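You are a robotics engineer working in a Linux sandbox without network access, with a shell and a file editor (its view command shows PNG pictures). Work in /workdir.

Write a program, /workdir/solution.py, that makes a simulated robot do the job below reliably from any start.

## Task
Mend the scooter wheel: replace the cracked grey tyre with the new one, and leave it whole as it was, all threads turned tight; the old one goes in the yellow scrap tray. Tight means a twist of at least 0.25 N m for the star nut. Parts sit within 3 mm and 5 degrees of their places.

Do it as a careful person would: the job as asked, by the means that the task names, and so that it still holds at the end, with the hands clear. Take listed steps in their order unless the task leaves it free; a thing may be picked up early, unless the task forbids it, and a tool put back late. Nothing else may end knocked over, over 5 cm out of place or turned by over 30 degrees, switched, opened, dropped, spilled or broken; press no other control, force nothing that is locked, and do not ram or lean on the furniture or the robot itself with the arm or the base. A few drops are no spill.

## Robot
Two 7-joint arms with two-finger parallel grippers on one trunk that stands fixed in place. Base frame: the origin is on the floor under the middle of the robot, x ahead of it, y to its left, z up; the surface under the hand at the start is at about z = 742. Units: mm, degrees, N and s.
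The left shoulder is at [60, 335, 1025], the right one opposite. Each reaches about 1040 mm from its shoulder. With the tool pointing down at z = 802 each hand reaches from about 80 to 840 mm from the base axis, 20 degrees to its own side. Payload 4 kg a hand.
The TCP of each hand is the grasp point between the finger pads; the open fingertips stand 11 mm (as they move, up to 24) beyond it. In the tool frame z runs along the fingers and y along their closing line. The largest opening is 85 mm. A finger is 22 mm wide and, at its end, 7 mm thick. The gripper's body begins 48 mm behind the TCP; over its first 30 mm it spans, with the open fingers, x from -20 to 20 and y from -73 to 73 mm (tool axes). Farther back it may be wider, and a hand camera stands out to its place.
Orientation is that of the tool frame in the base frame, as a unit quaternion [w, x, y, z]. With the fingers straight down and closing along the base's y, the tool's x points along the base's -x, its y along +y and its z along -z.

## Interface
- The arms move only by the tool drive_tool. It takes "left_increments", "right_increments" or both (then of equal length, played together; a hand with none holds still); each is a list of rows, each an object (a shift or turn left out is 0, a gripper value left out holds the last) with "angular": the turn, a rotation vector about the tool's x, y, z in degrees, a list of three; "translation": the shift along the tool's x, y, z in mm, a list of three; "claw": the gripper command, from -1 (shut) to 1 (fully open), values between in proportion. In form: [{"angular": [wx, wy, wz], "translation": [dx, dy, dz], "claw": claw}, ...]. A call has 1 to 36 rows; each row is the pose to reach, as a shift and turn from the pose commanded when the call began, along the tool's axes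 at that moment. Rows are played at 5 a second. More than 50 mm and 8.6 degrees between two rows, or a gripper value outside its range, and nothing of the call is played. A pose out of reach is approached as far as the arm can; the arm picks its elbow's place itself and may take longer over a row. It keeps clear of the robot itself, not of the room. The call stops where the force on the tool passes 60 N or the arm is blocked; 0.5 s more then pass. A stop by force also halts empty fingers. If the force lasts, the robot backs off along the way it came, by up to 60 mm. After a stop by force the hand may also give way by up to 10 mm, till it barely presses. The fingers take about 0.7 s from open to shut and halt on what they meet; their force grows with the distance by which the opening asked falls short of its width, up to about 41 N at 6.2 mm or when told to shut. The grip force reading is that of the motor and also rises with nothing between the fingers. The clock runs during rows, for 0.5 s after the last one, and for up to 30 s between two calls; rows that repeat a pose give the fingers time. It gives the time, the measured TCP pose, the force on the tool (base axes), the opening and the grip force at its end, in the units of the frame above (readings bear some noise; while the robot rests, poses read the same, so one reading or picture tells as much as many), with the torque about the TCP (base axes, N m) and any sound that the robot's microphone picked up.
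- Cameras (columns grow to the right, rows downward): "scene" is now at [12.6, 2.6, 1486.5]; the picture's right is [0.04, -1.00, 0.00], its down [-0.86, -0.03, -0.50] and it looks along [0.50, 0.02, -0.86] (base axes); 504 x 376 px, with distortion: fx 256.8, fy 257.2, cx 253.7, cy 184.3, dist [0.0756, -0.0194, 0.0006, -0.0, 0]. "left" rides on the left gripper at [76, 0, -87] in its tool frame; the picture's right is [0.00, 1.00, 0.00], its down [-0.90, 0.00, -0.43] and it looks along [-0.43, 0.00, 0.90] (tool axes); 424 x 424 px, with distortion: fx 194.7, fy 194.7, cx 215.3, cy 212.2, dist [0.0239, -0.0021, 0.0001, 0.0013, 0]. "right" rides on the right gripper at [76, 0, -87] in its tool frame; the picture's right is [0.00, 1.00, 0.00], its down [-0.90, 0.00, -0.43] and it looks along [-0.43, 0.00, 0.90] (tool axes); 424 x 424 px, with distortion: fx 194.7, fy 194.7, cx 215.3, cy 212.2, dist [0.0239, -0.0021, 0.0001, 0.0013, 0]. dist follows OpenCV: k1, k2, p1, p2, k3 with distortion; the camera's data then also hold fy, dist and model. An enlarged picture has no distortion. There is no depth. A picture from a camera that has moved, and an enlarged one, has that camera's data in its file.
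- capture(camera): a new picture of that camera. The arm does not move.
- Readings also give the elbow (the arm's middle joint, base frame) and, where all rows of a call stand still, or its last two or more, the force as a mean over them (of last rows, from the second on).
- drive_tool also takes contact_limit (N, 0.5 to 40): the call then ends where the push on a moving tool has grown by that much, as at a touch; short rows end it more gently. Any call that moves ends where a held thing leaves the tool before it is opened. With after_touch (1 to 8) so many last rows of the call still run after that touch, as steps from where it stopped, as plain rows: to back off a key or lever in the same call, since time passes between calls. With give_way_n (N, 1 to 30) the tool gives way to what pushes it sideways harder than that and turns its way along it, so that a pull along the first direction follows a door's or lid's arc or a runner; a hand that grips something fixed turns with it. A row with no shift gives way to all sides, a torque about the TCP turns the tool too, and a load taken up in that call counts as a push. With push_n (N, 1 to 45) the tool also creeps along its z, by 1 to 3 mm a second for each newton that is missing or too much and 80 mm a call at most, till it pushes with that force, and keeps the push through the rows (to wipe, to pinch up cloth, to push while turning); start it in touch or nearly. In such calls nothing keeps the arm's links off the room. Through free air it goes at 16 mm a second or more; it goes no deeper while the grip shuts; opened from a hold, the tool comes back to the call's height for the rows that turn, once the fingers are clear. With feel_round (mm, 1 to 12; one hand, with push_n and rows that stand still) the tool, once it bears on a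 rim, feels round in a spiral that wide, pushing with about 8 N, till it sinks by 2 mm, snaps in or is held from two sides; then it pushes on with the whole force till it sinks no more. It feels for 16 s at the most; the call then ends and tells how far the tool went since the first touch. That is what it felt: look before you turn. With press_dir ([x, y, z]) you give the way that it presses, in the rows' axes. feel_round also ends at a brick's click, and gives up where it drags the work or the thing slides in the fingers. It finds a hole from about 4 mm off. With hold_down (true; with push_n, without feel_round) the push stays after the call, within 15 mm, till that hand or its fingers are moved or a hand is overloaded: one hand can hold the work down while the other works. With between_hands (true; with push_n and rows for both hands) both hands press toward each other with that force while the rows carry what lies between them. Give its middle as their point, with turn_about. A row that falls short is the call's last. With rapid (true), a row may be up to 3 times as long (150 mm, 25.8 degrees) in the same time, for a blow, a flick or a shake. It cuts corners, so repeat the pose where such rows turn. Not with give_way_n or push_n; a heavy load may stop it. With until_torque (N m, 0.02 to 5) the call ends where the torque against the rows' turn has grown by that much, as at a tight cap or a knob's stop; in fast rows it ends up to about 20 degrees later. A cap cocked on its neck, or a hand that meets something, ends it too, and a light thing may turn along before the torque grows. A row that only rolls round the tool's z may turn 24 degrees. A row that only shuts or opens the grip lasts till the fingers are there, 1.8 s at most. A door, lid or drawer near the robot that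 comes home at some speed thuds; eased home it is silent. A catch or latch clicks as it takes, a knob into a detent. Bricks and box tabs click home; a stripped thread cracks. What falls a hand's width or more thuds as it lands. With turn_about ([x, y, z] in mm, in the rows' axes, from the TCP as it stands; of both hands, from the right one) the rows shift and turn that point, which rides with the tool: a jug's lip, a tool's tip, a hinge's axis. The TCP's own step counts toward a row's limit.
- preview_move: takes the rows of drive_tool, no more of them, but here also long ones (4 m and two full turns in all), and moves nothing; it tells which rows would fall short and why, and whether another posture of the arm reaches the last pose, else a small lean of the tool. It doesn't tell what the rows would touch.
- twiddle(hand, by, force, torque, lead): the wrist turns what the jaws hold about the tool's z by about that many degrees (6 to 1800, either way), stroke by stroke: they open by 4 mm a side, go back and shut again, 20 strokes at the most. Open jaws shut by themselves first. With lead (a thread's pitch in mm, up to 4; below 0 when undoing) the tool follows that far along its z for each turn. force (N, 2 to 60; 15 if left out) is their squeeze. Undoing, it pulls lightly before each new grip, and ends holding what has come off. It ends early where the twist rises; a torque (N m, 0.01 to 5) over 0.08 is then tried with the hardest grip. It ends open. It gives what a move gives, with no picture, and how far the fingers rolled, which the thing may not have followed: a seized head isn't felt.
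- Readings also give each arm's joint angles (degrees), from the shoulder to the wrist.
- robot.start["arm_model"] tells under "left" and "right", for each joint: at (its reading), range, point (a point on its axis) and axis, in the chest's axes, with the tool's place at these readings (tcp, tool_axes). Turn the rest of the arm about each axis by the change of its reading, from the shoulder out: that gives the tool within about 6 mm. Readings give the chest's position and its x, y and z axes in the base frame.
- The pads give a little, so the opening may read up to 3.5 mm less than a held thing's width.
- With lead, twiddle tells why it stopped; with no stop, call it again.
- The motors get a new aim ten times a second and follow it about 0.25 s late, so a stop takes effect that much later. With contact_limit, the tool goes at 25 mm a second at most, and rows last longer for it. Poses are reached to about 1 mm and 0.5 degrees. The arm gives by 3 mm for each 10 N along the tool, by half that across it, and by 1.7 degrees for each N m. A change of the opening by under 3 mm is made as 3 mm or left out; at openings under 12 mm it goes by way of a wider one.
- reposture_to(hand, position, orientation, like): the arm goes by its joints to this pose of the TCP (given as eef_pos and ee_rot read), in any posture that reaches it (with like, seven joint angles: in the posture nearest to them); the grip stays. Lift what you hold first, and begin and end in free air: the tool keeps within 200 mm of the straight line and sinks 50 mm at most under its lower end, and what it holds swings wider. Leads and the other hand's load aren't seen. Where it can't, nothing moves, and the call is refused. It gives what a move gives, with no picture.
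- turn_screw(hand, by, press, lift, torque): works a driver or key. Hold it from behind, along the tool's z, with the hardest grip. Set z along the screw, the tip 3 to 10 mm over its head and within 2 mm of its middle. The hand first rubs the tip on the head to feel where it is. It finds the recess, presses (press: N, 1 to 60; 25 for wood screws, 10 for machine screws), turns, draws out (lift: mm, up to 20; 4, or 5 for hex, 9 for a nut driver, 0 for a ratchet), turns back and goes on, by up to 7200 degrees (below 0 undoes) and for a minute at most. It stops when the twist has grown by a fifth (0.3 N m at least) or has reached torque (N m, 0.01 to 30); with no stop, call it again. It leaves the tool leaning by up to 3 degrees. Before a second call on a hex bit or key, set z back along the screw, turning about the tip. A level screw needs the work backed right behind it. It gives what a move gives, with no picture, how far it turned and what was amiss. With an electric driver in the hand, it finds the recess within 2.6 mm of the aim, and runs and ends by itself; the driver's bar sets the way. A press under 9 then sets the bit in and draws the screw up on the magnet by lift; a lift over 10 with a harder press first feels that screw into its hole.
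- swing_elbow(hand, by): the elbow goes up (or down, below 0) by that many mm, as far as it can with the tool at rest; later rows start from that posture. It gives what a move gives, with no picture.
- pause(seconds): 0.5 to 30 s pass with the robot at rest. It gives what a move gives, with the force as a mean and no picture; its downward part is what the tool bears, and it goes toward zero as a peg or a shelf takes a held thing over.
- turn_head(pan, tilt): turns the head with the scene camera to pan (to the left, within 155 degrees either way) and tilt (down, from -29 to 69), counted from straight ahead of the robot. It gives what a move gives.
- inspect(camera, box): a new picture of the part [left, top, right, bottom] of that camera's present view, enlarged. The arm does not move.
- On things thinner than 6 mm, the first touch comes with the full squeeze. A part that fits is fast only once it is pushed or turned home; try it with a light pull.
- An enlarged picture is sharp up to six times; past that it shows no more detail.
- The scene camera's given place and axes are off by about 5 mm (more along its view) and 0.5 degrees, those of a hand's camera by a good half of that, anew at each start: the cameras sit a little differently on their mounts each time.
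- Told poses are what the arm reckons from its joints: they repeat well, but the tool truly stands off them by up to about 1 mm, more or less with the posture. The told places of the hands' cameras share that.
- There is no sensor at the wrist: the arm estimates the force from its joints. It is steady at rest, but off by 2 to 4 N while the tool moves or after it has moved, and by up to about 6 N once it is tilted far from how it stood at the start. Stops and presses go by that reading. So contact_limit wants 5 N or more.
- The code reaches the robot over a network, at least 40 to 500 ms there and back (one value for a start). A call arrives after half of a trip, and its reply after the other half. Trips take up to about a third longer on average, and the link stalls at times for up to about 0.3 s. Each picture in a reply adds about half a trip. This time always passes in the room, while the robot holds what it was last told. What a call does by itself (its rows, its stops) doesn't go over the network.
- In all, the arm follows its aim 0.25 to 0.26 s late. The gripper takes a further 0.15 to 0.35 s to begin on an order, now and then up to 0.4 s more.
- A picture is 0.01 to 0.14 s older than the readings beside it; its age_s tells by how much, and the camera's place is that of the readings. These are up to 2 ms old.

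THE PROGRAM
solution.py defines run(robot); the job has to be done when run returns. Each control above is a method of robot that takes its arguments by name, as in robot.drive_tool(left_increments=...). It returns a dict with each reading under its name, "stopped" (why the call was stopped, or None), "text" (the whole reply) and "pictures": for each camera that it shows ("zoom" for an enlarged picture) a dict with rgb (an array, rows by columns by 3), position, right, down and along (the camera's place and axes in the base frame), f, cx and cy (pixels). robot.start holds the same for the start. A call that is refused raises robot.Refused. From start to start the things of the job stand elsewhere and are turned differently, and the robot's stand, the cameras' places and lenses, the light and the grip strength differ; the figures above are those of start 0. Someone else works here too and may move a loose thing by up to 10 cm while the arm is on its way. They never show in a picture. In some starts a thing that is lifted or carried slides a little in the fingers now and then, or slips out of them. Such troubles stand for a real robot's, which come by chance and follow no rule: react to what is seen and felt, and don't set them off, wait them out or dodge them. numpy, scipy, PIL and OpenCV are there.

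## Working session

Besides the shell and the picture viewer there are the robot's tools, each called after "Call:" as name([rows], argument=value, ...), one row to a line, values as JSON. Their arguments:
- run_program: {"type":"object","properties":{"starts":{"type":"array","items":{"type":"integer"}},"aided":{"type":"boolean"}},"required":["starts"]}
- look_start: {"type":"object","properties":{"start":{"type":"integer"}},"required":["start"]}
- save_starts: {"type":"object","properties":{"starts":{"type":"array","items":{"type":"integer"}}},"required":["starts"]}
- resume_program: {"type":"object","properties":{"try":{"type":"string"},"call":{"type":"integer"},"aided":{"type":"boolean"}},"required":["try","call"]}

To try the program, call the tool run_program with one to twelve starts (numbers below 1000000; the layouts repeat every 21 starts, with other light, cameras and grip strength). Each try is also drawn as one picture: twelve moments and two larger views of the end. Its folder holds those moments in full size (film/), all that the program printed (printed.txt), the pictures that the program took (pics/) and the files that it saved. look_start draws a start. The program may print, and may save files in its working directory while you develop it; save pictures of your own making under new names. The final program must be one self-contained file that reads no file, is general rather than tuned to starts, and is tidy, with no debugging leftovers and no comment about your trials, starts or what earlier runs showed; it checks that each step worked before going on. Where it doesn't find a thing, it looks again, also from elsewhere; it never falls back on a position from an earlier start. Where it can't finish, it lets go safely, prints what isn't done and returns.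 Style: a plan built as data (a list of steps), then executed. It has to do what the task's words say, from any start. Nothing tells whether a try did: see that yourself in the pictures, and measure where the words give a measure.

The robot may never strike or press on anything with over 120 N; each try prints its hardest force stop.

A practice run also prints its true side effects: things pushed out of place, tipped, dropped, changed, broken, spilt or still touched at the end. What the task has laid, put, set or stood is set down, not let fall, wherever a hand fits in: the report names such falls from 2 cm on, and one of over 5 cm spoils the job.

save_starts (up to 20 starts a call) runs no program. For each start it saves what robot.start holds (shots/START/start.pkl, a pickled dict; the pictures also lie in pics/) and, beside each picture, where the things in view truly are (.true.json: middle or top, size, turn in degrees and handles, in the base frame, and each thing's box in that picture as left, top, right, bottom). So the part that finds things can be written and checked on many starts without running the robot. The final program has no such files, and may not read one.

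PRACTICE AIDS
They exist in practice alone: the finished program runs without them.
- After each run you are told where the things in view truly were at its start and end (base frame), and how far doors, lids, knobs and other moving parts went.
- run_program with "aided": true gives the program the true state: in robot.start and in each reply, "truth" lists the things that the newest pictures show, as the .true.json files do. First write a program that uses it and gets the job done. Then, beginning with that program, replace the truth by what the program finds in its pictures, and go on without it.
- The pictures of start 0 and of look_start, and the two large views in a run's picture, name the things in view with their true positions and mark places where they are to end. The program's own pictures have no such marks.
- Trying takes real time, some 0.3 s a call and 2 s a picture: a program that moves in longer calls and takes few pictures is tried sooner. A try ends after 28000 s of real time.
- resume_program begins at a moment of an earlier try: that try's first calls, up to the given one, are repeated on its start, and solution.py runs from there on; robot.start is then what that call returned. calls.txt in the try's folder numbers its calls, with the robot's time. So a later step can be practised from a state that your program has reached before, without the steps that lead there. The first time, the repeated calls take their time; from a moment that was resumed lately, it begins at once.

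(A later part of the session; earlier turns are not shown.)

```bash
                self.head.learn_ground(view, at_height(0.85 * place, self.table))
                place = at_height(place, self.table + DISC.seat)
                pose, share = find(self.head.close_up(DISC, level(place), 50), DISC, place, 50, RESTING)
                if share >= 0.4:
                    self.poses = {DISC: pose, STAND: level(at_height(pose.p, self.table)),
                                  NUT: pose.shifted((DISC.height + 10) * UP)}
                    self.fitter, self.head_saw = self.nearest_arm(pose.p), pose.p
                    return
        raise Trouble("the wheel is not to be found")

    def measure_wheel(self):
        """Find the axle by sight and the height by a touch of the brake disc."""
        arm = self.fitter
        self.locate(arm, NUT)
        self.poses[DISC] = Pose(self.poses[NUT].p - DISC.height * UP, self.poses[DISC].R)
        views, places = self.views_around(arm, DISC)
        reach = DISC_PLATE + finger_length(85)
        touch = fingers_down(np.mean(places[:3], axis=0) + reach * UP, arm.pose.yaw)
        arm.move(touch.shifted(28 * UP), step=15)
        if not arm.sink(touch.shifted(-20 * UP)):
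            raise Trouble("the brake disc was not felt")
        self.calibrate(arm, DISC, views, places, arm.pose.p[2] - reach)
        self.poses[STAND] = level(self.poses[DISC].p - DISC.seat * UP)
        self.table, self.first_yaw[DISC] = self.axle[2], self.poses[DISC].yaw
        for part in (NUT, RIM, OLD_TYRE, INNER_RIM):
            self.poses[part] = self.seat(part)
        camera, error = self.head.frame.told, self.poses[DISC].p - self.head_saw
        sight = (self.head_saw - camera.p) / norm(self.head_saw - camera.p)
        self.head.mount = np.r_[(error - sight * (error @ sight)) @ camera.R, 0, 0, 0]

    def survey(self):
        for part in (TRAY, NEW_TYRE):
            self.scan_from_head(part, at_height(0.85 * self.axle, self.table))
        self.chart(self.head.frame)
        for part in (RIM, DISC):
            self.free_spot(part, [self.fitter])

    def ready_other_hand(self):
        """Calibrate the second hand's camera on the nearer of the brake disc and the new tyre."""
        arm = next(arm for arm in self.arms if arm is not self.fitter)
        part = min((DISC, NEW_TYRE), key=lambda part: arm.stretch(self.poses[part].p))
        self.locate(arm, part, -115)
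        self.calibrate(arm, part, *self.views_around(arm, part), self.table + (part is DISC) * DISC.seat)

    # ---- taking

    def choose_grip(self, arm, part, wrist):
        """The plainest grip on the part, as it lies, for which the hand has room and reach."""
        pose = self.settled(part)
        slants = [0] if part.grip_radius else [0, 12, 25, 38] + [90, 128, 180] * (part is NUT)
        options = []
        for yaw, slant in product(range(0, 360, 10), {*slants, *(-slant for slant in slants)}):
            grip = grip_on(arm, part, yaw, slant)
            tool = pose @ grip
            cost = (2 * abs(slant) - tool.tilt - 60 * tool.R[2, 0] + 0.3 * abs(arm.wrist(tool) - wrist)
                    + 0.4 * abs(wrap(yaw, 60)) * (part is NUT))
            options.append((cost, grip, tool))
        for _, grip, tool in sorted(options, key=itemgetter(0)):
            before = backed_off(tool)
            stages = [(tool, 0), (tool, 26), (before, 26), (before.shifted(35 * UP), 26)]
            if (abs(arm.wrist(tool)) < 150
                    and all(self.hand_fits(arm, stage, part, part.grip_width + play) for stage, play in stages)
                    and arm.reaches(tool) and arm.reaches(before)):
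                return grip
        raise Trouble(f"the {arm.side} hand cannot get at the {part.name}")

    def straddle(self, arm, part, wrist):
        """Put the open fingers around the part, looking again at every stage of the way."""
        grip = self.choose_grip(arm, part, wrist)
        arm.fingers(part.grip_width + 26)
        self.travel(arm, backed_off(self.settled(part) @ grip))
        for _ in range(2):
            before = self.poses[part] @ grip
            if not self.glance(self.eye[arm], part) or norm(before.p - (self.poses[part] @ grip).p) > 7:
                raise Trouble(f"the {part.name} has moved")
            tool = self.settled(part) @ grip
            if arm.sink(tool, step=4, force=10) and norm(arm.pose.p - tool.p) > 2.5:
                raise Trouble(f"the fingers met something beside the {part.name}")

    def take(self, arm, part, wrist):
        """Grip the part and raise it until it hangs free."""
        self.straddle(arm, part, wrist)
        threaded = self.on_axle(part)
        if threaded and part is RIM:
            self.first_yaw.setdefault(RIM, self.poses[RIM].yaw)
        hold = arm.pose.inverse() @ self.settled(part)
        if threaded and part is NUT:
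            hold = self.unscrew(arm)
        else:
            arm.fingers(0)
        if not arm.holds(part):
            raise Trouble(f"the fingers did not close on the {part.name}")
        arm.part, arm.hold = part, hold
        rise = self.table + STAND.height + 8 - (arm.pose @ hold).p[2] if threaded else self.draw_out(arm)
        way = [arm.pose.shifted(height * UP) for height in np.arange(5, max(rise, 1) + 5, 5)]
        stopped = arm.follow([arm.leaned(pose, pose(hold.p)) for pose in way + way[-1:]], contact_limit=35)
        if stopped:
            raise Trouble(stopped)
        self.check_hold(arm)

    def unscrew(self, arm):
        """Turn the nut until it comes off; give its pose in the fingers."""
        for _ in range(6):
            why = arm.twiddle(-1080, torque=1.5)
            if why and "come off" in why:
                return arm.pose.inverse() @ level(arm.pose.p - (NUT.grip_height + 3) * UP, arm.pose.yaw)
            if why:
                break
        raise Trouble(f"the star nut did not come off in the fingers ({why})")

    def draw_out(self, arm):
        """Draw the held part aside from under whatever is over it; tell how far to raise it then."""
        outline = (arm.pose @ arm.hold)(arm.part.outline()) + 4 * UP

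        def hindrance(shift):
            way = np.vstack([np.linspace(0, shift, 6), np.linspace(shift, shift + 100 * UP, 20)])
            return norm(shift) - 20 * min(self.clearance(outline + way[:, None], arm.part).min(), -1)

        shift = min((far * heading(a) for far in range(0, 100, 20) for a in range(0, 360, 30)), key=hindrance)
        if norm(shift) > 0:
            for leg in (4 * UP, shift):
                arm.move(arm.pose.shifted(leg), step=5, contact_limit=25)
        return CLEARANCE

    def check_hold(self, arm):
        """Make sure that the part is still in the fingers, and see how it sits there."""
        part = arm.part
        self.poses[part] = arm.pose @ arm.hold
        if not arm.holds(part):
            raise Trouble(f"the {part.name} is no longer held")
        view = self.glance(self.eye[arm], part, 10)
        if view is None:
            raise Trouble(f"the {part.name} sits askew in the fingers")
        arm.hold = view.tool.inverse() @ self.poses[part]

    # ---- putting

    def carrying(self, arm, place, wrist):
        """The tool pose that holds the part level at that place."""
        grip = footing(arm).inverse()
        return level(place, arm.azimuth(place) - wrist - grip.yaw) @ grip

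    def lower(self, arm, place, wrist, step=1.5, force=8.0):
        """Lower the held part toward that place until it bears; tell how far above it stayed."""
        arm.sink(arm.leaned(self.carrying(arm, place, wrist), place), step, force)
        return (arm.pose @ footing(arm)).p[2] - place[2]

    def let_go(self, arm):
        if arm.part:
            self.poses[arm.part] = arm.pose @ arm.hold
            self.booked.pop(arm.part, None)
        arm.part = arm.hold = None
        arm.fingers(min(max(arm.width, 30) + 13, 85))
        back = arm.pose @ Pose(-30 * UP)
        arm.move(arm.leaned(back, back.p), step=15)

    def set_down(self, arm, place, wrist):
        part = arm.part
        above = at_height(place, self.skyline(place, part.radius - 5, part) + CLEARANCE)
        self.travel(arm, self.carrying(arm, above, wrist))
        self.check_hold(arm)
        if self.lower(arm, place + 5 * UP, wrist, 4) > 4 or self.lower(arm, place - 6 * UP, wrist) > 12:
            raise Trouble(f"something is in the way of the {part.name}")
        self.let_go(arm)

    def put_aside(self, arm, arms):
        """Set the held part on the table. Held aslant, it needs room for a slanted grip from both sides."""
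        part = arm.part
        if abs(slant_of(arm.hold)) < 20:
            place = self.free_spot(part, arms)
            wrist = usual_wrist(arm, part) or np.clip(arm.wrist(arm.pose), -120, 120)
            return self.set_down(arm, place, wrist)
        place = self.free_spot(part, arms, size=100)
        for wrist in (90, -90, 120, -120, 60, -60, 145, -145, 30, -30, 0):
            tool = self.carrying(arm, place, wrist)
            poses = [tool, fingers_down(tool.p, tool.yaw) @ tipped(52 * np.sign(-tool.R[2, 0]))]
            if all(self.hand_fits(arm, pose.shifted(2 * UP), part, 70) and arm.reaches(backed_off(pose))
                   for pose in poses[:1 + (abs(slant_of(arm.hold)) > 45)]):
                return self.set_down(arm, place, wrist)
        raise Trouble(f"no room to turn the {part.name} over")

    def line_up(self, arm, place, wrist):
        """Hold the part level at that place over the axle, checked by the camera."""
        if apart((arm.pose @ arm.hold).p, place) > 10:
            self.travel(arm, self.carrying(arm, place, wrist))
        else:
            arm.move(arm.leaned(self.carrying(arm, place, wrist), place), step=10)
        for _ in range(4):
            self.check_hold(arm)
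            if apart(self.poses[arm.part].p, place) < 0.7:
                break
            arm.move(arm.leaned(self.carrying(arm, place, wrist), place), step=5)

    def slide_on(self, arm):
        """Thread the held part on the axle and down to its seat, turned as it had been."""
        part, seat = arm.part, self.seat(arm.part)
        wrist = usual_wrist(arm, part) or arm.wrist(seat @ arm.hold.inverse())
        wrist = wrist if abs(wrist) < 130 else wrap(wrist, part.symmetry)
        height = INNER_RIM.seat + INNER_RIM.height if part.grip_radius else STAND.height
        for entry in self.axle + height * UP + FEELERS:
            self.line_up(arm, entry + 7 * UP, wrist)
            if self.lower(arm, entry - 8 * UP, wrist, force=10) < 4:
                break
        else:
            raise Trouble(f"the {part.name} did not go on")
        if self.lower(arm, seat.p + 4 * UP, wrist, 3, 15) > 6 or self.lower(arm, seat.p - 5 * UP, wrist) > 12:
            raise Trouble(f"the {part.name} stuck on its way down")
        self.let_go(arm)

    def start_nut(self, arm):
        """Set the held nut on the axle's end and turn it until its thread withstands a pull."""
        for entry in self.axle + STAND.height * UP + FEELERS / 2:
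            self.line_up(arm, entry + 6 * UP, WOUND_BACK)
            self.lower(arm, entry - 5 * UP, WOUND_BACK, 1)
            for _ in range(2):
                arm.play([{"angular": [0, 0, 8.0 * k]} for k in range(1, 18)], push_n=7,
                         turn_about=arm.hold.p.tolist())
            pressed = arm.pose.p[2]
            arm.play([{"translation": [0, 0, -2.0 * k]} for k in range(1, 7)])
            if arm.pose.p[2] < pressed + 2 and arm.holds(NUT):
                arm.play([{"translation": [0, 0, 7]}])
                self.nut_started = True
                return self.let_go(arm)
        raise Trouble("the nut's thread did not catch")

    # ---- whole steps

    def hands_for(self, part, goal):
        """The arm that is to take the part, and the one that can bring it to the goal."""
        def aloft(place):
            return at_height(place, self.skyline(place, part.radius) + CLEARANCE)

        here, there = aloft(self.poses[part].p), aloft(self.poses[TRAY if goal == "tray" else STAND].p)
        able = [self.fitter]
        if part.grip_radius:
            able = [arm for arm in self.arms if serves(arm, part, there)] or [self.nearest_arm(there)]
            able.sort(key=lambda arm: arm is not self.fitter)
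        for arm in able:
            if serves(arm, part, here):
                return arm, arm
        return self.nearest_arm(here), able[0]

    def arrived(self, part, goal):
        place = self.poses[part].p
        if goal == "table":
            return (self.rests(part, 0) and self.air_at(place) > 80
                    and apart(place, self.axle) > STAND.radius + part.radius + 5)
        if goal == "tray":
            return self.rests(part, TRAY_FLOOR) and apart(place, self.poses[TRAY].p) < 60
        if part is NUT:
            return self.on_axle(NUT) and (self.nut_started or place[2] < self.table + STAND.height - 3)
        return self.seated(part)

    def shift(self, part, goal):
        """Bring the part from wherever it is to the table, the tray or the wheel, and see it there."""
        for _ in range(7):
            arm = self.hands_for(part, goal)[0]
            wrist = WOUND_BACK if part is NUT and goal == "wheel" else usual_wrist(arm, part)
            at_hand = apart(arm.pose.p, self.poses[part].p) < 30
            self.locate(arm, part, np.clip(arm.wrist(arm.pose) if at_hand else wrist, -120, 120))
            if self.arrived(part, goal):
                self.booked.pop(part, None)
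                return
            taker, bringer = self.hands_for(part, goal)
            if taker is not arm:
                continue
            self.take(arm, part, wrist)
            if goal == "table" or bringer is not arm or arm.hold.tilt < (176 if part is NUT else 172):
                self.put_aside(arm, [arm, bringer])
            elif goal == "tray":
                self.set_down(arm, at_height(self.poses[TRAY].p, self.table + TRAY_FLOOR), wrist)
            elif part is NUT:
                self.start_nut(arm)
            else:
                self.slide_on(arm)
        raise Trouble(f"the {part.name} did not get to the {goal}")

    def scrap(self):
        self.scan_from_head(TRAY, at_height(0.85 * self.axle, self.table))
        self.shift(OLD_TYRE, "tray")

    def tighten(self):
        """Run the nut down and twist it tight; then see that it sits on the brake disc."""
        arm, why = self.fitter, None
        self.shift(NUT, "wheel")
        self.straddle(arm, NUT, 0)
        self.nut_started = False
        for _ in range(5):
            why = why or arm.twiddle(1080, torque=TIGHT)
        self.let_go(arm)
        self.poses[NUT] = self.seat(NUT)
        self.locate(arm, NUT, np.clip(arm.wrist(arm.pose), -120, 120))
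        if not (why and "rose to the torque" in why and self.seated(NUT)):
            raise Trouble(f"the star nut is not tight ({why})")

    def finish(self):
        """With the hands clear, see that the cracked tyre still lies in the tray."""
        self.scan_from_head(TRAY, at_height(0.85 * self.axle, self.table))
        floor = at_height(self.poses[TRAY].p, self.table + TRAY_FLOOR)
        if not (self.scan(self.head, OLD_TYRE, floor, 60) and self.arrived(OLD_TYRE, "tray")):
            self.shift(OLD_TYRE, "tray")
            self.withdraw()

    def recover(self):
        """After a trouble: put down what is still held, and free the fingers."""
        arm = self.busy
        if arm is None:
            return
        part = arm.part
        if part and arm.holds(part):
            with suppress(Trouble):
                place = self.free_spot(part, [arm]) + 0.5 * part.radius * UP
                self.travel(arm, self.carrying(arm, place, usual_wrist(arm, part)))
            arm.sink(arm.pose.shifted((self.table - arm.pose.p[2]) * UP), step=3)
        elif part:
            arm.part = None
            self.poses[part] = level(at_height((arm.pose @ arm.hold).p, self.table + 110))
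        self.let_go(arm)


Step = namedtuple("Step", "aim action arguments")

PLAN = [
    Step("find the wheel", Job.find_wheel, ()),
    Step("measure the wheel", Job.measure_wheel, ()),
    Step("survey the table", Job.survey, ()),
    Step("ready the other hand", Job.ready_other_hand, ()),
    Step("take off the star nut", Job.shift, (NUT, "table")),
    Step("take off the brake disc", Job.shift, (DISC, "table")),
    Step("take off the outer rim half", Job.shift, (RIM, "table")),
    Step("put the cracked tyre in the scrap tray", Job.scrap, ()),
    Step("fit the new tyre", Job.shift, (NEW_TYRE, "wheel")),
    Step("refit the outer rim half", Job.shift, (RIM, "wheel")),
    Step("refit the brake disc", Job.shift, (DISC, "wheel")),
    Step("refit the star nut and turn it tight", Job.tighten, ()),
    Step("clear the hands and look the work over", Job.finish, ()),
]
ATTEMPTS = 5


def carry_out(job, step):
    for _ in range(ATTEMPTS):
        try:
            step.action(job, *step.arguments)
            return True
        except Trouble as trouble:
            print(f"trouble ({step.aim}): {trouble}")
        for _ in range(2):
            with suppress(Trouble):
                job.recover()
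                break
    return False


def run(robot):
    job = Job(robot)
    for index, step in enumerate(PLAN):
        if not carry_out(job, step):
            with suppress(Trouble):
                job.withdraw()
            print("not done:", "; ".join(step.aim for step in PLAN[index:]))
            return
        print("done:", step.aim)
E
python - <<'E'
from ed import *
sub('p1','''from collections import namedtuple
from dataclasses import dataclass
''','''from collections import namedtuple
from contextlib import suppress
from dataclasses import dataclass
from functools import partial
from itertools import combinations, product
from operator import itemgetter
''')
sub('p2','''else the middle of the wall
''','''else the middle of the wall

    def outline(self):
        return np.vstack([ring(outer, z, 24).points for _, outer, *ends in self.body for z in ends])
''')
sub('p4','''lead=float(np.sign(by) * PITCH), **options)''','''lead=float(np.sign(by) * PITCH), **options)["stopped"]''',
'''    def twiddle(self, by, **options):
''','''    def twiddle(self, by, **options):
        """Turn the nut between the fingers stroke by stroke; tell why that ended early, if it did."""
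''')
sub('harness',"axle=j.axle,","","cams={c.name:(c.mount,c.calibrated,c.ground)","cams={c.name:(c.mount,c.ground)"," self.axle=s['axle'];","","c.mount,c.calibrated,c.ground=s","c.mount,c.ground=s",
"_init0=Workshop.__init__","_init0=Job.__init__","Workshop.__init__=_init","Job.__init__=_init",
"not in('play','drive','view')","not in('play','drive','view','follow','carry_out','best_fit','<listcomp>','<genexpr>','<lambda>')",
"""        if 'centre' in t: _truth[t['name']]=(t,_n[0])
""","""        if 'centre' in t:
            old=_truth.get(t['name'])
            if old and _touched.get(t['name'],-1)<old[1] and norm(np.array(old[0]['centre'])-t['centre'])>14: _b.print('MOVED',t['name'],old[1],_n[0],np.array(t['centre'])-old[0]['centre'])
            _truth[t['name']]=(t,_n[0])
    for j in _jobs:
        for arm in j.arms:
            if arm.part: _touched[arm.part.name]=_n[0]
    if control=='twiddle': _touched['star nut']=_n[0]
""","_short=[]","_touched={}")
E
cat > t7.py <<'E'
from t5 import *
for s,p,R in drops():
    if p not in (NUT,DISC): continue
    V=[mk(r) for r in R[:3]]; t=R[2]['truth'].get(p.name); t0=time.time()
    st=pickle.load(open(sorted(glob.glob(f'/workdir/runs/019_start{s}/state_*'))[2],'rb'))
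    B=Bench(); B.table=st['table']; B.poses={PARTS[k]:Pose(*v) for k,v in st['poses'].items() if k!='star nut'}; B.poses[STAND]=level(st['axle']); B.room,B.air=st['maps']; B.grid=level_grid(B.axle,700,5)
    found=[]; middle=p.colour[3]*UP
    def solid(c): return (B.clearance(c, p) < 9) & (apart(c, B.axle) > 15) | (B.air_at(c) == 0)
    def tried(c): return np.any([solid(c)] + [apart(c, pose(middle)) < 35 for pose, _ in found], axis=0)
    while len(found) < 5 and not (found and found[-1][1] > 0.7): found.append(rummage(V,p,R[0]['drop'][1]+70*UP,220,tried))
    print(s,p.name,[('%.2f'%sh,t and round(norm(P(p.height/2*UP)-t['centre'])),round(P.tilt)) for P,sh in found],'%.0fs'%(time.time()-t0),flush=True)
E
python build.py && timeout 500 python t7.py
```

```text
10 star nut [('0.48', 120, 130), ('0.65', 126, 126), ('0.44', 251, 118), ('0.39', 144, 173), ('0.49', 169, 53)] 19s
10 brake disc [('0.93', 2, 2)] 4s
12 star nut [('0.75', None, 178)] 3s
12 brake disc [('0.91', None, 2)] 4s
13 star nut [('0.81', None, 178)] 3s
13 brake disc [('0.93', None, 1)] 3s
21 star nut [('0.44', 212, 108), ('0.77', 9, 5)] 6s
21 brake disc [('0.51', 162, 78), ('0.41', 140, 78), ('0.86', 2, 51)] 10s
8 star nut [('0.45', 410, 104), ('0.47', 401, 133), ('0.48', 397, 112), ('0.29', 451, 129), ('0.42', 433, 36)] 15s
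8 brake disc [('0.80', 2, 47)] 4s
9 star nut [('0.49', 943, 105), ('0.50', 971, 116), ('0.58', 934, 122), ('0.38', 791, 116), ('0.53', 956, 127)] 14s
9 brake disc [('0.41', 177, 63), ('0.47', 151, 59), ('0.43', 134, 60), ('0.30', 31, 71), ('0.48', 196, 62)] 18s
```

```bash
cd /workdir/dev && ls -la && wc -l p*.py && cat p1_core.py p2_parts.py
```

```text
total 200
drwxr-xr-x 2 agent agent  4096 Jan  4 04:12 .
drwxr-xr-x 7 agent agent  4096 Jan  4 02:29 ..
-rw-r--r-- 1 agent agent   558 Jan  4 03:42 build.py
-rw-r--r-- 1 agent agent   467 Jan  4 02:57 ed.py
-rw-r--r-- 1 agent agent  2355 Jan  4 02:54 fitgeo.py
-rw-r--r-- 1 agent agent  2115 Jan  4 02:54 fitgeo2.py
-rw-r--r-- 1 agent agent  1158 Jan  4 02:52 geo.py
-rw-r--r-- 1 agent agent  4944 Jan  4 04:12 harness.py
-rwxr-xr-x 1 agent agent   446 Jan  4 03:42 lg.sh
-rw-r--r-- 1 agent agent  5421 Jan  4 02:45 lib0.py
-rw-r--r-- 1 agent agent  1002 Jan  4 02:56 off.py
-rw-r--r-- 1 agent agent 26877 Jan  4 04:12 old_p5.txt
-rw-r--r-- 1 agent agent  2616 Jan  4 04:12 p1_core.py
-rw-r--r-- 1 agent agent  4898 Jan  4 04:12 p2_parts.py
-rw-r--r-- 1 agent agent 15743 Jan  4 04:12 p3_vision.py
-rw-r--r-- 1 agent agent  9731 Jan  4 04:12 p4_robot.py
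-rw-r--r-- 1 agent agent  8740 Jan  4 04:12 p5_table.py
-rw-r--r-- 1 agent agent  8007 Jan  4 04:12 p6_shop.py
-rw-r--r-- 1 agent agent 20306 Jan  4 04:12 p7_job.py
-rw-r--r-- 1 agent agent  1045 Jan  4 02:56 t1.py
-rw-r--r-- 1 agent agent  1869 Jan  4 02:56 t2.py
-rw-r--r-- 1 agent agent  1045 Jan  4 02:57 t3.py
-rw-r--r-- 1 agent agent   790 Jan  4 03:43 t4.py
-rw-r--r-- 1 agent agent   609 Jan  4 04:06 t5.py
-rw-r--r-- 1 agent agent   673 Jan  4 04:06 t6.py
-rw-r--r-- 1 agent agent   956 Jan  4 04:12 t7.py
-rw-r--r-- 1 agent agent   333 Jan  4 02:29 tile.py
-rw-r--r-- 1 agent agent   546 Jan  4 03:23 x1.py
-rw-r--r-- 1 agent agent  1794 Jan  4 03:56 x2.py
  100 p1_core.py
  116 p2_parts.py
  308 p3_vision.py
  219 p4_robot.py
  164 p5_table.py
  169 p6_shop.py
  432 p7_job.py
 1508 total
"""Change the tyre of a scooter wheel that is stacked on an upright axle.

Units are mm, degrees and N, in the robot's base frame. A part's own frame has its origin in
the middle of its underside and z along its bore.
"""
from collections import namedtuple
from contextlib import suppress
from dataclasses import dataclass
from functools import partial
from itertools import combinations, product
from operator import itemgetter

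import cv2
import numpy as np
from scipy import ndimage
from scipy.spatial.transform import Rotation

UP = np.array([0.0, 0.0, 1.0])
norm = np.linalg.norm


class Trouble(Exception):
    """A step did not come out as it should."""


# ---------------------------------------------------------------- geometry

def turn(vector):
    return Rotation.from_rotvec(vector, degrees=True).as_matrix()


def turn_vector(matrix):
    return Rotation.from_matrix(matrix).as_rotvec(degrees=True)


def heading(angle):
    a = np.radians(angle)
    return np.stack([np.cos(a), np.sin(a), np.zeros_like(a)], -1)


def bearing(vector):
    return float(np.degrees(np.arctan2(vector[1], vector[0])))


def wrap(angle, period=360.0):
    return (angle + period / 2) % period - period / 2


def at_height(point, z):
    return np.array([point[0], point[1], z], float)


def apart(a, b):
    """Level distance between points."""
    return norm(np.asarray(a)[..., :2] - np.asarray(b)[..., :2], axis=-1)


class Pose:
    def __init__(self, p, R=None):
        self.p = np.array(p, float)
        self.R = np.eye(3) if R is None else R

    def __matmul__(self, other):
        return Pose(self.p + self.R @ other.p, self.R @ other.R)

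    def __call__(self, points):
        return np.asarray(points, float) @ self.R.T + self.p

    def inverse(self):
        return Pose(-self.R.T @ self.p, self.R.T)

    def shifted(self, by):
        return Pose(self.p + by, self.R)

    def nudged(self, by):
        """Shifted by by[:3] and turned by by[3:6], both in the outer axes."""
        return Pose(self.p + by[:3], turn(by[3:6]) @ self.R)

    @property
    def yaw(self):
        return bearing(self.R[:, 0])

    @property
    def tilt(self):
        return float(np.degrees(np.arccos(np.clip(self.R[2, 2], -1, 1))))


def level(p, yaw=0.0):
    return Pose(p, turn(yaw * UP))


def tipped(angle):
    """A turn about the y axis, which in a tool is the fingers' closing line."""
    return Pose(np.zeros(3), turn([0, angle, 0]))


def fingers_down(p, yaw):
    """A tool pose that points down, with its camera standing out toward yaw."""
    return Pose(p, turn(yaw * UP) @ np.diag([1.0, -1.0, -1.0]))


# ---------------------------------------------------------------- the parts

# Points on a part's edges. Bulge holds the half axes of a rounded profile, whose outline depends
# on the viewpoint; line marks a thin bright stripe instead of a step.
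Edges = namedtuple("Edges", "points normals bulge line")


def curve(points, normals, bulge=(0.0, 0.0), line=False):
    n = len(points)
    return Edges(points, np.broadcast_to(normals, (n, 3)), np.tile(bulge, (n, 1)), np.full(n, line))


def joined(*curves):
    return Edges(*(np.concatenate(column) for column in zip(*curves)))


def ring(radius, z, count, centre=0.0, **kind):
    out = heading(np.arange(count) * 360 / count)
    return curve(centre + radius * out + z * UP, out, **kind)


def straight(angle, start, end, side, z, count):
    along, across = heading(angle), heading(angle + 90)
    return curve(np.linspace(start, end, count)[:, None] * along + side * across + z * UP, across)


def star(z):
    def outline(angle):
        radius = np.interp(abs(wrap(angle, 60)), [0, 10, 20, 30], [23.0, 21.8, 19.5, 18.3])
        return radius[:, None] * heading(angle)

    angles = np.arange(2.5, 360, 5)
    out = np.cross(outline(angles + 0.5) - outline(angles - 0.5), UP)
    return curve(outline(angles) + z * UP, out / norm(out, axis=1)[:, None])


def redness(rgb, ground):
    r, g, b = np.moveaxis(rgb, -1, 0)
    return np.clip(((r - g - np.maximum(g - b, 0)) / (r + 10) - 0.15) / 0.2, 0, 1)


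def yellowness(rgb, ground):
    def strength(colour):
        return 1 - (colour[..., 2] + 8) / (colour[..., :2].min(-1) + 8)

    return np.clip((strength(rgb) - np.clip(strength(ground) + 0.08, 0.35, 0.55)) / 0.12, 0, 1)


def darkness(rgb, ground):
    return np.clip((0.7 - rgb[..., :2].sum(-1) / ground[:2].sum()) / 0.25, 0, 1)


def greyness(rgb, ground):
    def warmth(colour):
        return np.log((colour[..., :2].mean(-1) + 5) / (colour[..., 2] + 5))

    return np.clip((warmth(ground) - warmth(rgb)) / 0.15, 0, 1)


@dataclass(eq=False)
class Part:
    name: str
    radius: float
    height: float
    edges: Edges
    body: list                 # solid rings that hide edges: (inner, outer, low, high)
    circles: list = None       # (radius, z) of the circles that it is searched by
    colour: tuple = None       # (test, inner, outer, z) of a ring that has its typical colour
    symmetry: float = 0.0      # the turn after which it looks the same; 0 if it is round
    seat: float = 0.0          # its underside above the table, when it is on the axle
    grip_width: float = 0.0
    grip_height: float = 0.0   # the TCP above its underside
    grip_radius: float = 0.0   # 0 for a grip across the hub, else the middle of the wall

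    def outline(self):
        return np.vstack([ring(outer, z, 24).points for _, outer, *ends in self.body for z in ends])


NUT = Part(
    "star nut", 23, 24, joined(star(24), star(8), ring(6.2, 24, 32), ring(6.2, 0, 24), ring(14, 0, 40)),
    [(6.2, 19.5, 8, 24), (6.2, 14, 0, 8)], [(6.2, 24)], (darkness, 8, 18, 17),
    symmetry=60, seat=116, grip_width=43, grip_height=25)
DISC = Part(
    "brake disc", 60, 16,
    joined(ring(60, 2, 90), ring(16.9, 15, 32), ring(6.45, 16, 16),
           *(ring(8.8, 2, 16, 34 * heading(a)) for a in range(0, 360, 60))),
    [(6.5, 60, 0, 2), (6.5, 17, 2, 15)], [(60, 2), (16.9, 15)], (darkness, 8, 16, 16),
    symmetry=60, seat=100, grip_width=34, grip_height=27.5)
RIM = Part(
    "outer rim half", 88, 45,
    joined(ring(87.9, 24.8, 140), ring(6.4, 45, 24), ring(19.3, 44.8, 24),
           *(straight(a, 30, 68, side, 25.3, 6) for a in range(0, 360, 60) for side in (-3.6, 3.6))),
    [(6.5, 75, 0, 22), (6.5, 88, 22, 25), (6.5, 20, 25, 44)], [(88, 25), (6.4, 45)],
    (redness, 64, 85, 25), symmetry=60, seat=55, grip_width=40, grip_height=54)
TYRE_BORE = joined(ring(77.4, 41.8, 90), ring(77.5, 2.3, 60))
TYRE_BODY = [(77.6, 99, 2.3, 41.8), (99, 104, 17, 27)]
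OLD_TYRE = Part(
    "cracked grey tyre", 105.5, 44, joined(TYRE_BORE, ring(100.7, 22, 120, bulge=(4.8, 16.4))),
    TYRE_BODY, [(77.4, 41.8), (104, 32)], (greyness, 81, 98, 44),
    seat=33.3, grip_width=27, grip_height=49, grip_radius=90.3)
NEW_TYRE = Part(
    "new tyre", 108, 44, joined(TYRE_BORE, ring(92.5, 44.1, 200, line=True)),
    TYRE_BODY, [(77.4, 41.8), (92.5, 44.1)], (darkness, 80, 102, 28),
    seat=33.3, grip_width=29, grip_height=48.5, grip_radius=91.6)
INNER_RIM = Part("inner rim half", 88, 25, None, [(6.5, 88, 0, 3), (6.5, 76, 3, 24)], seat=30.3)
STAND = Part("stand", 115, 128, None, [(0, 90, 0, 12), (0, 6, 12, 128)])
TRAY = Part(
    "yellow scrap tray", 184, 30,
    joined(*(straight(a, -112, 112, 128, 30, 30) for a in range(0, 360, 90))),
    [(0, 175, 0, 28)], [], (yellowness, 0, 130, 20), symmetry=90)

TRAY_FLOOR = 4.0
DISC_PLATE = 2.0
PITCH = 1.75
NUT_OVERTURNED = Pose(32 * UP, turn([180, 0, 0]))  # its star stays in the same place
```

```bash
cd /workdir/dev && cat p3_vision.py
```

```text
# ---------------------------------------------------------------- seeing

def finger_length(width):
    """How far the fingertips stand beyond the TCP."""
    return float(np.interp(width, [0, 28, 44, 55, 65, 85], [24.4, 24.2, 22.4, 20.3, 18.1, 11.5]))


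def gripper_blocks(width):
    """Corners of convex blocks, in the tool frame, that enclose the fingers and their links."""
    gap, tip = width / 2 - 0.5, finger_length(width)
    for side in (-1, 1):
        pad = [(12.5, gap, tip + 1), (12.5, gap + 9, tip + 1), (12.5, gap, tip - 39),
               (12.5, gap + 13, tip - 39)]
        link = [(15, gap + 4, tip - 36), (15, gap + 27, tip - 40), (21, gap + 3, tip - 50),
                (21, 8, -75), (15, 73, -75)]
        for block in (pad, link):
            yield np.array([(s * x, side * y, z) for x, y, z in block for s in (-1, 1)])
    yield np.array([(x, y, z) for x in (-21, 21) for y in (-35, 35) for z in (-52, -85)])


class View:
    """A picture with its camera, whose told pose is corrected by the mount error."""

    def __init__(self, picture, mount, ground, tool=None, width=85.0):
        self.rgb = np.asarray(picture["rgb"], np.float32)
        self.soft = cv2.GaussianBlur(16 * np.sqrt(self.rgb + 10), (0, 0), 1.0)
        self.grain = np.median(norm(np.gradient(self.soft, axis=1), axis=2))
        axes = np.column_stack([picture[key] for key in ("right", "down", "along")])
        self.told = Pose(picture["position"], Rotation.from_matrix(axes).as_matrix())
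        self.focal = np.array([picture["f"], picture.get("fy", picture["f"])])
        self.centre = np.array([picture["cx"], picture["cy"]])
        self.lens = picture.get("dist", np.zeros(5))
        self.size = np.array(self.rgb.shape[1::-1])
        self.ground, self.tool, self.width = ground, tool, width
        self.set_mount(mount)

    def mounted(self, mount):
        return self.told @ Pose(mount[:3], turn(mount[3:]))

    def set_mount(self, mount):
        self.camera = self.mounted(mount)
        self.clear = np.ones(self.rgb.shape[:2], np.uint8)
        if self.tool is not None:
            for block in gripper_blocks(self.width):
                self.hide(self.tool(block))

    def hide(self, corners):
        hull = cv2.convexHull(np.clip(self.project(corners), -2e4, 2e4).astype(np.int32))
        cv2.fillConvexPoly(self.clear, hull, 0)

    def project(self, points, camera=None):
        camera = camera or self.camera
        local = (points - camera.p) @ camera.R
        depth = np.maximum(local[..., 2], 1.0)
        x, y = local[..., 0] / depth, local[..., 1] / depth
        k1, k2, p1, p2, k3 = self.lens
        r2 = np.minimum(x * x + y * y, 3.0)
        gain = 1 + r2 * (k1 + r2 * (k2 + r2 * k3)) + np.clip(2 * (p1 * y + p2 * x), -0.02, 0.02)
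        return np.stack([x * gain + p2 * r2, y * gain + p1 * r2], -1) * self.focal + self.centre

    def shows(self, pixels):
        inside = ((pixels > 2) & (pixels < self.size - 3)).all(-1)
        index = np.clip(pixels, 0, self.size - 1).astype(int)
        return inside & (self.clear[index[..., 1], index[..., 0]] > 0)

    def from_above(self, grid, z):
        """The picture's colours on a level plane, and where they are valid."""
        pixels = self.project(grid + z * UP)
        middle = len(grid) // 2
        shrink = norm(pixels[middle, middle] - pixels[middle + 1, middle + 1]) / 1.4
        smooth = cv2.GaussianBlur(self.rgb, (0, 0), float(np.clip(0.4 * shrink, 0.3, 4)))
        return sample(smooth, pixels), self.shows(pixels)


def sample(image, pixels):
    pixels = np.clip(pixels, -2e4, 2e4).astype(np.float32)
    return cv2.remap(image, pixels[..., 0], pixels[..., 1], cv2.INTER_LINEAR,
                     borderMode=cv2.BORDER_REPLICATE)


def level_grid(centre, half, cell):
    steps = np.arange(-round(half / cell), round(half / cell) + 1) * cell
    x, y = np.meshgrid(centre[0] + steps, centre[1] + steps)
    return np.stack([x, y, np.zeros_like(x)], -1)


def visible_edges(part, eye):
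    """The edges of a part that it does not hide itself, from an eye in its own frame."""
    edges = part.edges
    sight = eye - edges.points
    facing = np.stack([abs(sight[:, 2]), -(sight * edges.normals).sum(1) * np.sign(sight[:, 2])], 1)
    swell = edges.bulge ** 2 * facing / (norm(edges.bulge * facing, axis=1)[:, None] + 1e-9)
    points = edges.points + swell[:, :1] * edges.normals + swell[:, 1:] * UP
    sight = eye - points
    sight /= norm(sight, axis=1)[:, None]
    rays = points[:, None] + sight[:, None] * np.arange(1.5, 70, 1.0)[:, None]
    r, z = norm(rays[..., :2], axis=-1), rays[..., 2]
    seen = np.ones(len(points), bool)
    for inner, outer, low, high in part.body:
        seen &= ~((r > inner) & (r < outer) & (z > low) & (z < high)).any(1)
    return Edges(points[seen], edges.normals[seen], edges.bulge[seen], edges.line[seen])


Matches = namedtuple("Matches", "points pixels across scale found line")


def match_edges(view, part, pose, reach):
    """Search the picture up to reach mm to either side of each edge of the model."""
    edges = visible_edges(part, pose.inverse()(view.camera.p))
    world = pose(edges.points)
    pixels = view.project(world)
    shown = view.shows(pixels)
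    if shown.sum() < 12:
        return None
    points, normals, line = edges.points[shown], edges.normals[shown], edges.line[shown]
    pixels = pixels[shown]
    along = view.project(pose(points + 0.1 * np.cross(UP, normals))) - pixels
    along /= norm(along, axis=1)[:, None] + 1e-12
    across = along[:, ::-1] * [1, -1]
    scale = view.focal[0] / np.maximum((world[shown] - view.camera.p) @ view.camera.R[:, 2], 30)
    span = np.maximum(reach * scale, 2.0)
    limit = np.ceil(span.max() + 3 + 2 * scale.max() * line.any())
    offsets = np.arange(-limit, limit + 0.1, 0.5)
    spots = pixels[:, None] + across[:, None] * offsets[:, None]
    profile = sum(sample(view.soft, spots + s * along[:, None]) for s in (-2, 0, 2)) / 3
    strength = 2 * norm(ndimage.gaussian_filter1d(profile, 1.2, 1, order=1, mode="nearest"), axis=2)
    if line.any():
        flank = int(max(4, 5 * np.median(scale[line])))
        light = ndimage.gaussian_filter1d(profile[line][..., :2].sum(2), flank / 3.5, 1, mode="nearest")
        padded = np.pad(light, ((0, 0), (flank, flank)), mode="edge")
        strength[line] = 0.3 * (light - np.maximum(padded[:, :-2 * flank], padded[:, 2 * flank:]))
    peak = (strength >= np.roll(strength, 1, 1)) & (strength > np.roll(strength, -1, 1))
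    peak &= (strength > max(2.0, 2.2 * view.grain)) & (abs(offsets) <= span[:, None])
    merit = peak * np.sqrt(np.clip(strength, 0, 25)) * np.exp(-0.7 * (offsets / span[:, None]) ** 2)
    rows, best = np.arange(len(points)), np.clip(merit.argmax(1), 1, len(offsets) - 2)
    before, top, after = (strength[rows, best + k] for k in (-1, 0, 1))
    fine = np.clip((after - before) / (4 * top - 2 * before - 2 * after + 1e-9), -0.5, 0.5)
    pixels = pixels + across * (offsets[best] + 0.5 * fine)[:, None]
    return Matches(points, pixels, across, scale, merit.max(1) > 0, line)


def misfit(view, matches, pose, camera=None):
    """How far each edge that was found lies from the model, in pixels."""
    return ((view.project(pose(matches.points), camera) - matches.pixels) * matches.across).sum(1)


def agreement(view, part, pose, within=0.6):
    """The share of the part's edges in view that the picture bears out."""
    matches = match_edges(view, part, pose, 1.5 * within)
    if matches is None:
        return 0.0
    good = matches.found & (abs(misfit(view, matches, pose)) < np.maximum(within * matches.scale, 1))
    return good.sum() / max(len(good), 0.25 * len(part.edges.points))


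# How far a fit may stray from its first guess: x, y, z and the turns about them.
RESTING = np.array([30, 30, 0.5, 0.1, 0.1, 20])
LEVEL = np.array([30, 30, 15, 0.1, 0.1, 20])
FREE = np.array([30, 30, 15, 12, 12, 20])
MOUNT_SPREAD = np.array([3, 3, 5, 0.3, 0.3, 0.3])


def fit(views, part, guess, spread, reaches=(5, 4, 3, 2, 1.2, 0.8), mount=None):
    """Fit the part's pose to its edges; given a camera's mount error, refine that as well."""
    spread = np.array(spread, float)
    spread[5] = spread[5] if part.symmetry else 0.1
    x = np.zeros(6)
    if mount is not None:
        x, spread = np.r_[x, mount], np.r_[spread, MOUNT_SPREAD]
    for reach in reaches:
        pairs = [(view, match_edges(view, part, guess.nudged(x), reach)) for view in views]
        pairs = [(view, matches) for view, matches in pairs if matches is not None]
        if not pairs:
            break

        def errors(trial):
            pose = guess.nudged(trial)
            return np.concatenate([
                (misfit(view, m, pose, None if mount is None else view.mounted(trial[6:]))
                 / np.maximum(0.3 * reach * m.scale, 0.5))[m.found] for view, m in pairs])

        for _ in range(3):
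            error = errors(x)
            slope = np.column_stack([(errors(x + d) - error) / 0.01 for d in 0.01 * np.eye(len(x))])
            weighted = slope.T * 0.3 / (1 + error ** 2)
            x = x - np.linalg.solve(weighted @ slope + np.diag(spread ** -2),
                                    weighted @ error + x / spread ** 2)
        if mount is not None:
            for view in views:
                view.set_mount(x[6:])
    return guess.nudged(x) if mount is None else (guess.nudged(x), x[6:])


def edge_slant(rgb):
    """Cosine and sine of twice the direction across the edge at each pixel; zero off edges."""
    dy, dx = np.gradient(cv2.GaussianBlur(16 * np.sqrt(rgb + 10), (0, 0), 0.8), axis=(0, 1))
    xx, yy, xy = (dx * dx).sum(2), (dy * dy).sum(2), (dx * dy).sum(2)
    return np.dstack([xx - yy, 2 * xy]) / (xx + yy + 16)[..., None]


def likely_places(view, part, near, within, count=3):
    """Places where the part's colour and circles show, if it lies level at near's height."""
    cell = max(part.radius / 45, 1.0, within / 220)
    grid = level_grid(near, within + 1.3 * part.radius, cell)
    stencil = level_grid(np.zeros(2), 1.5 * part.radius, cell)
    r, angle = norm(stencil, axis=2), np.arctan2(stencil[..., 1], stencil[..., 0])

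    def mean_over(values, weights, pattern=1.0):
        kernel = (weights * pattern / weights.sum()).astype(np.float32)
        return cv2.filter2D(values.astype(np.float32), -1, kernel, borderType=cv2.BORDER_CONSTANT)

    test, inner, outer, z = part.colour
    rgb, valid = view.from_above(grid, near[2] + z)
    if valid.sum() < 50:
        return []
    coloured = test(rgb, view.ground) * valid

    def share(zone):
        return mean_over(coloured, zone) / np.maximum(mean_over(valid, zone), 0.35)

    colour = share((r >= inner) & (r <= outer)) - 0.6 * share((r > 1.25 * outer + 5) & (r < 1.25 * outer + 20))
    roundness = np.zeros(grid.shape[:2])
    for radius, z in part.circles:
        rgb, valid = view.from_above(grid, near[2] + z)
        slant = edge_slant(rgb) * valid[..., None]
        band = np.exp(-0.5 * ((r - radius) / cell) ** 2)
        roundness += (mean_over(slant[..., 0], band, np.cos(2 * angle))
                      + mean_over(slant[..., 1], band, np.sin(2 * angle))) / len(part.circles)
    score = (np.maximum(colour, 0) + 0.1) * (np.maximum(roundness, 0) + 0.2) * (apart(grid, near) <= within)
    places = []
    for _ in range(count):
        best = np.unravel_index(score.argmax(), score.shape)
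        if colour[best] > 0.15:
            places.append(at_height(grid[best], near[2]))
        score[apart(grid, grid[best]) < 0.5 * part.radius] = 0
    return places


def best_fit(views, part, guesses, spread=FREE):
    """Of the poses fitted from these guesses the one that agrees best, and its agreement."""
    poses = [fit(views, part, guess, spread) for guess in guesses]
    if part is NUT:
        poses += [fit(views, part, pose @ NUT_OVERTURNED, spread, (1.2, 0.8)) for pose in poses]
    shares = [np.mean([agreement(view, part, pose) for view in views]) for pose in poses]
    return (poses[np.argmax(shares)], max(shares)) if poses else (None, 0.0)


def find(view, part, near, within, spread=FREE):
    """The pose of a part that lies about level within that distance of near, and its agreement."""
    reaches = (14, 9, 5, 2.5) if part.radius > 100 else (7, 4, 2)
    guesses = []
    for place in likely_places(view, part, near, within) + [near]:
        trials = [fit([view], part, level(place, yaw), np.minimum(spread, LEVEL), reaches)
                  for yaw in np.arange(0, part.symmetry or 1, 10)]
        pose = max(trials, key=lambda trial: agreement(view, part, trial, 1.0))
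        trials = [fit([view], part, pose.shifted(shift), np.minimum(spread, LEVEL), reaches[1:])
                  for shift in reaches[0] * heading(np.arange(0, 360, 60))]
        guesses.append(max(trials + [pose], key=lambda trial: agreement(view, part, trial, 1.0)))
        if agreement(view, part, guesses[-1], 1.0) > 0.85:
            break
    return best_fit([view], part, guesses, spread)


def resemblance(view, part, centres, turns, blur):
    """How well many poses, each about the middle of the coloured ring, match a blurred picture."""
    def pixels(points):
        return view.project(centres[:, None] + points @ turns.transpose(0, 2, 1))

    test, inner, outer, z = part.colour
    sigma = max(blur * view.focal[0] / norm(centres.mean(0) - view.camera.p), 0.7)
    coloured = cv2.GaussianBlur(test(view.rgb, view.ground).astype(np.float32), (0, 0), sigma)
    patch, halo = (pixels(ring(r, 0, 12).points) for r in ((inner + outer) / 2, 1.2 * outer + 12))
    colour = (sample(coloured, patch) - 0.7 * sample(coloured, halo)) * view.shows(patch)
    stride = len(part.edges.points) // 60
    points, normals = part.edges.points[::stride] - z * UP, part.edges.normals[::stride]
    spots = pixels(points)
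    x, y = np.moveaxis(pixels(points + np.cross(UP, normals)) - spots, -1, 0)
    slant = sample(cv2.GaussianBlur(edge_slant(view.rgb) * view.clear[..., None], (0, 0), sigma), spots)
    edges = (slant[..., 0] * (y * y - x * x) - slant[..., 1] * 2 * x * y) / (x * x + y * y + 1e-6)
    return colour.mean(1) + 2 * (np.tanh(edges * np.hypot(1, 0.6 * sigma)) * view.shows(spots)).mean(1)


def rummage(views, part, near, within, barred):
    """Find a part that may lie any way up by narrowing down a swarm of guesses."""
    random, count = np.random.default_rng(0), 4000
    _, _, outer, z = part.colour
    centres = near + random.uniform(-1, 1, (count, 3)) * [within, within, min(within, 60)]
    turns = Rotation.from_quat(random.normal(size=(count, 4))).as_matrix()
    for blur in np.geomspace(10, 1, 12):
        score = np.mean([resemblance(view, part, centres, turns, 0.7 * blur) for view in views], axis=0)
        score -= barred(centres) | (turns[:, 2, 2] < (-1 if part is NUT else -0.1))
        parents = np.argsort(-score)[(count / 8 * random.random(count) ** 2).astype(int)]
        centres = centres[parents] + random.normal(0, 0.7 * blur, (count, 3))
        turns = turn(random.normal(0, 35 * blur / outer, (count, 3))) @ turns[parents]
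    return best_fit(views, part, [Pose(centre, R) @ Pose(-z * UP) for centre, R in zip(centres[:8], turns)])


def bare_table(view, grid, z):
    """Which cells of the grid show the bare table top."""
    rgb, valid = view.from_above(grid, z)
    ratio = np.log((cv2.GaussianBlur(rgb, (0, 0), 1.2) + 5) / (view.ground + 5))
    light = ratio.mean(-1)
    tint = norm(ratio - light[..., None], axis=-1)
    bare = ndimage.binary_opening(valid & (tint < 0.1) & (light > -0.5) & (light < 0.35), iterations=2)
    labels, count = ndimage.label(bare)
    return labels == 1 + np.argmax(np.bincount(labels.ravel())[1:]) if count else bare
```

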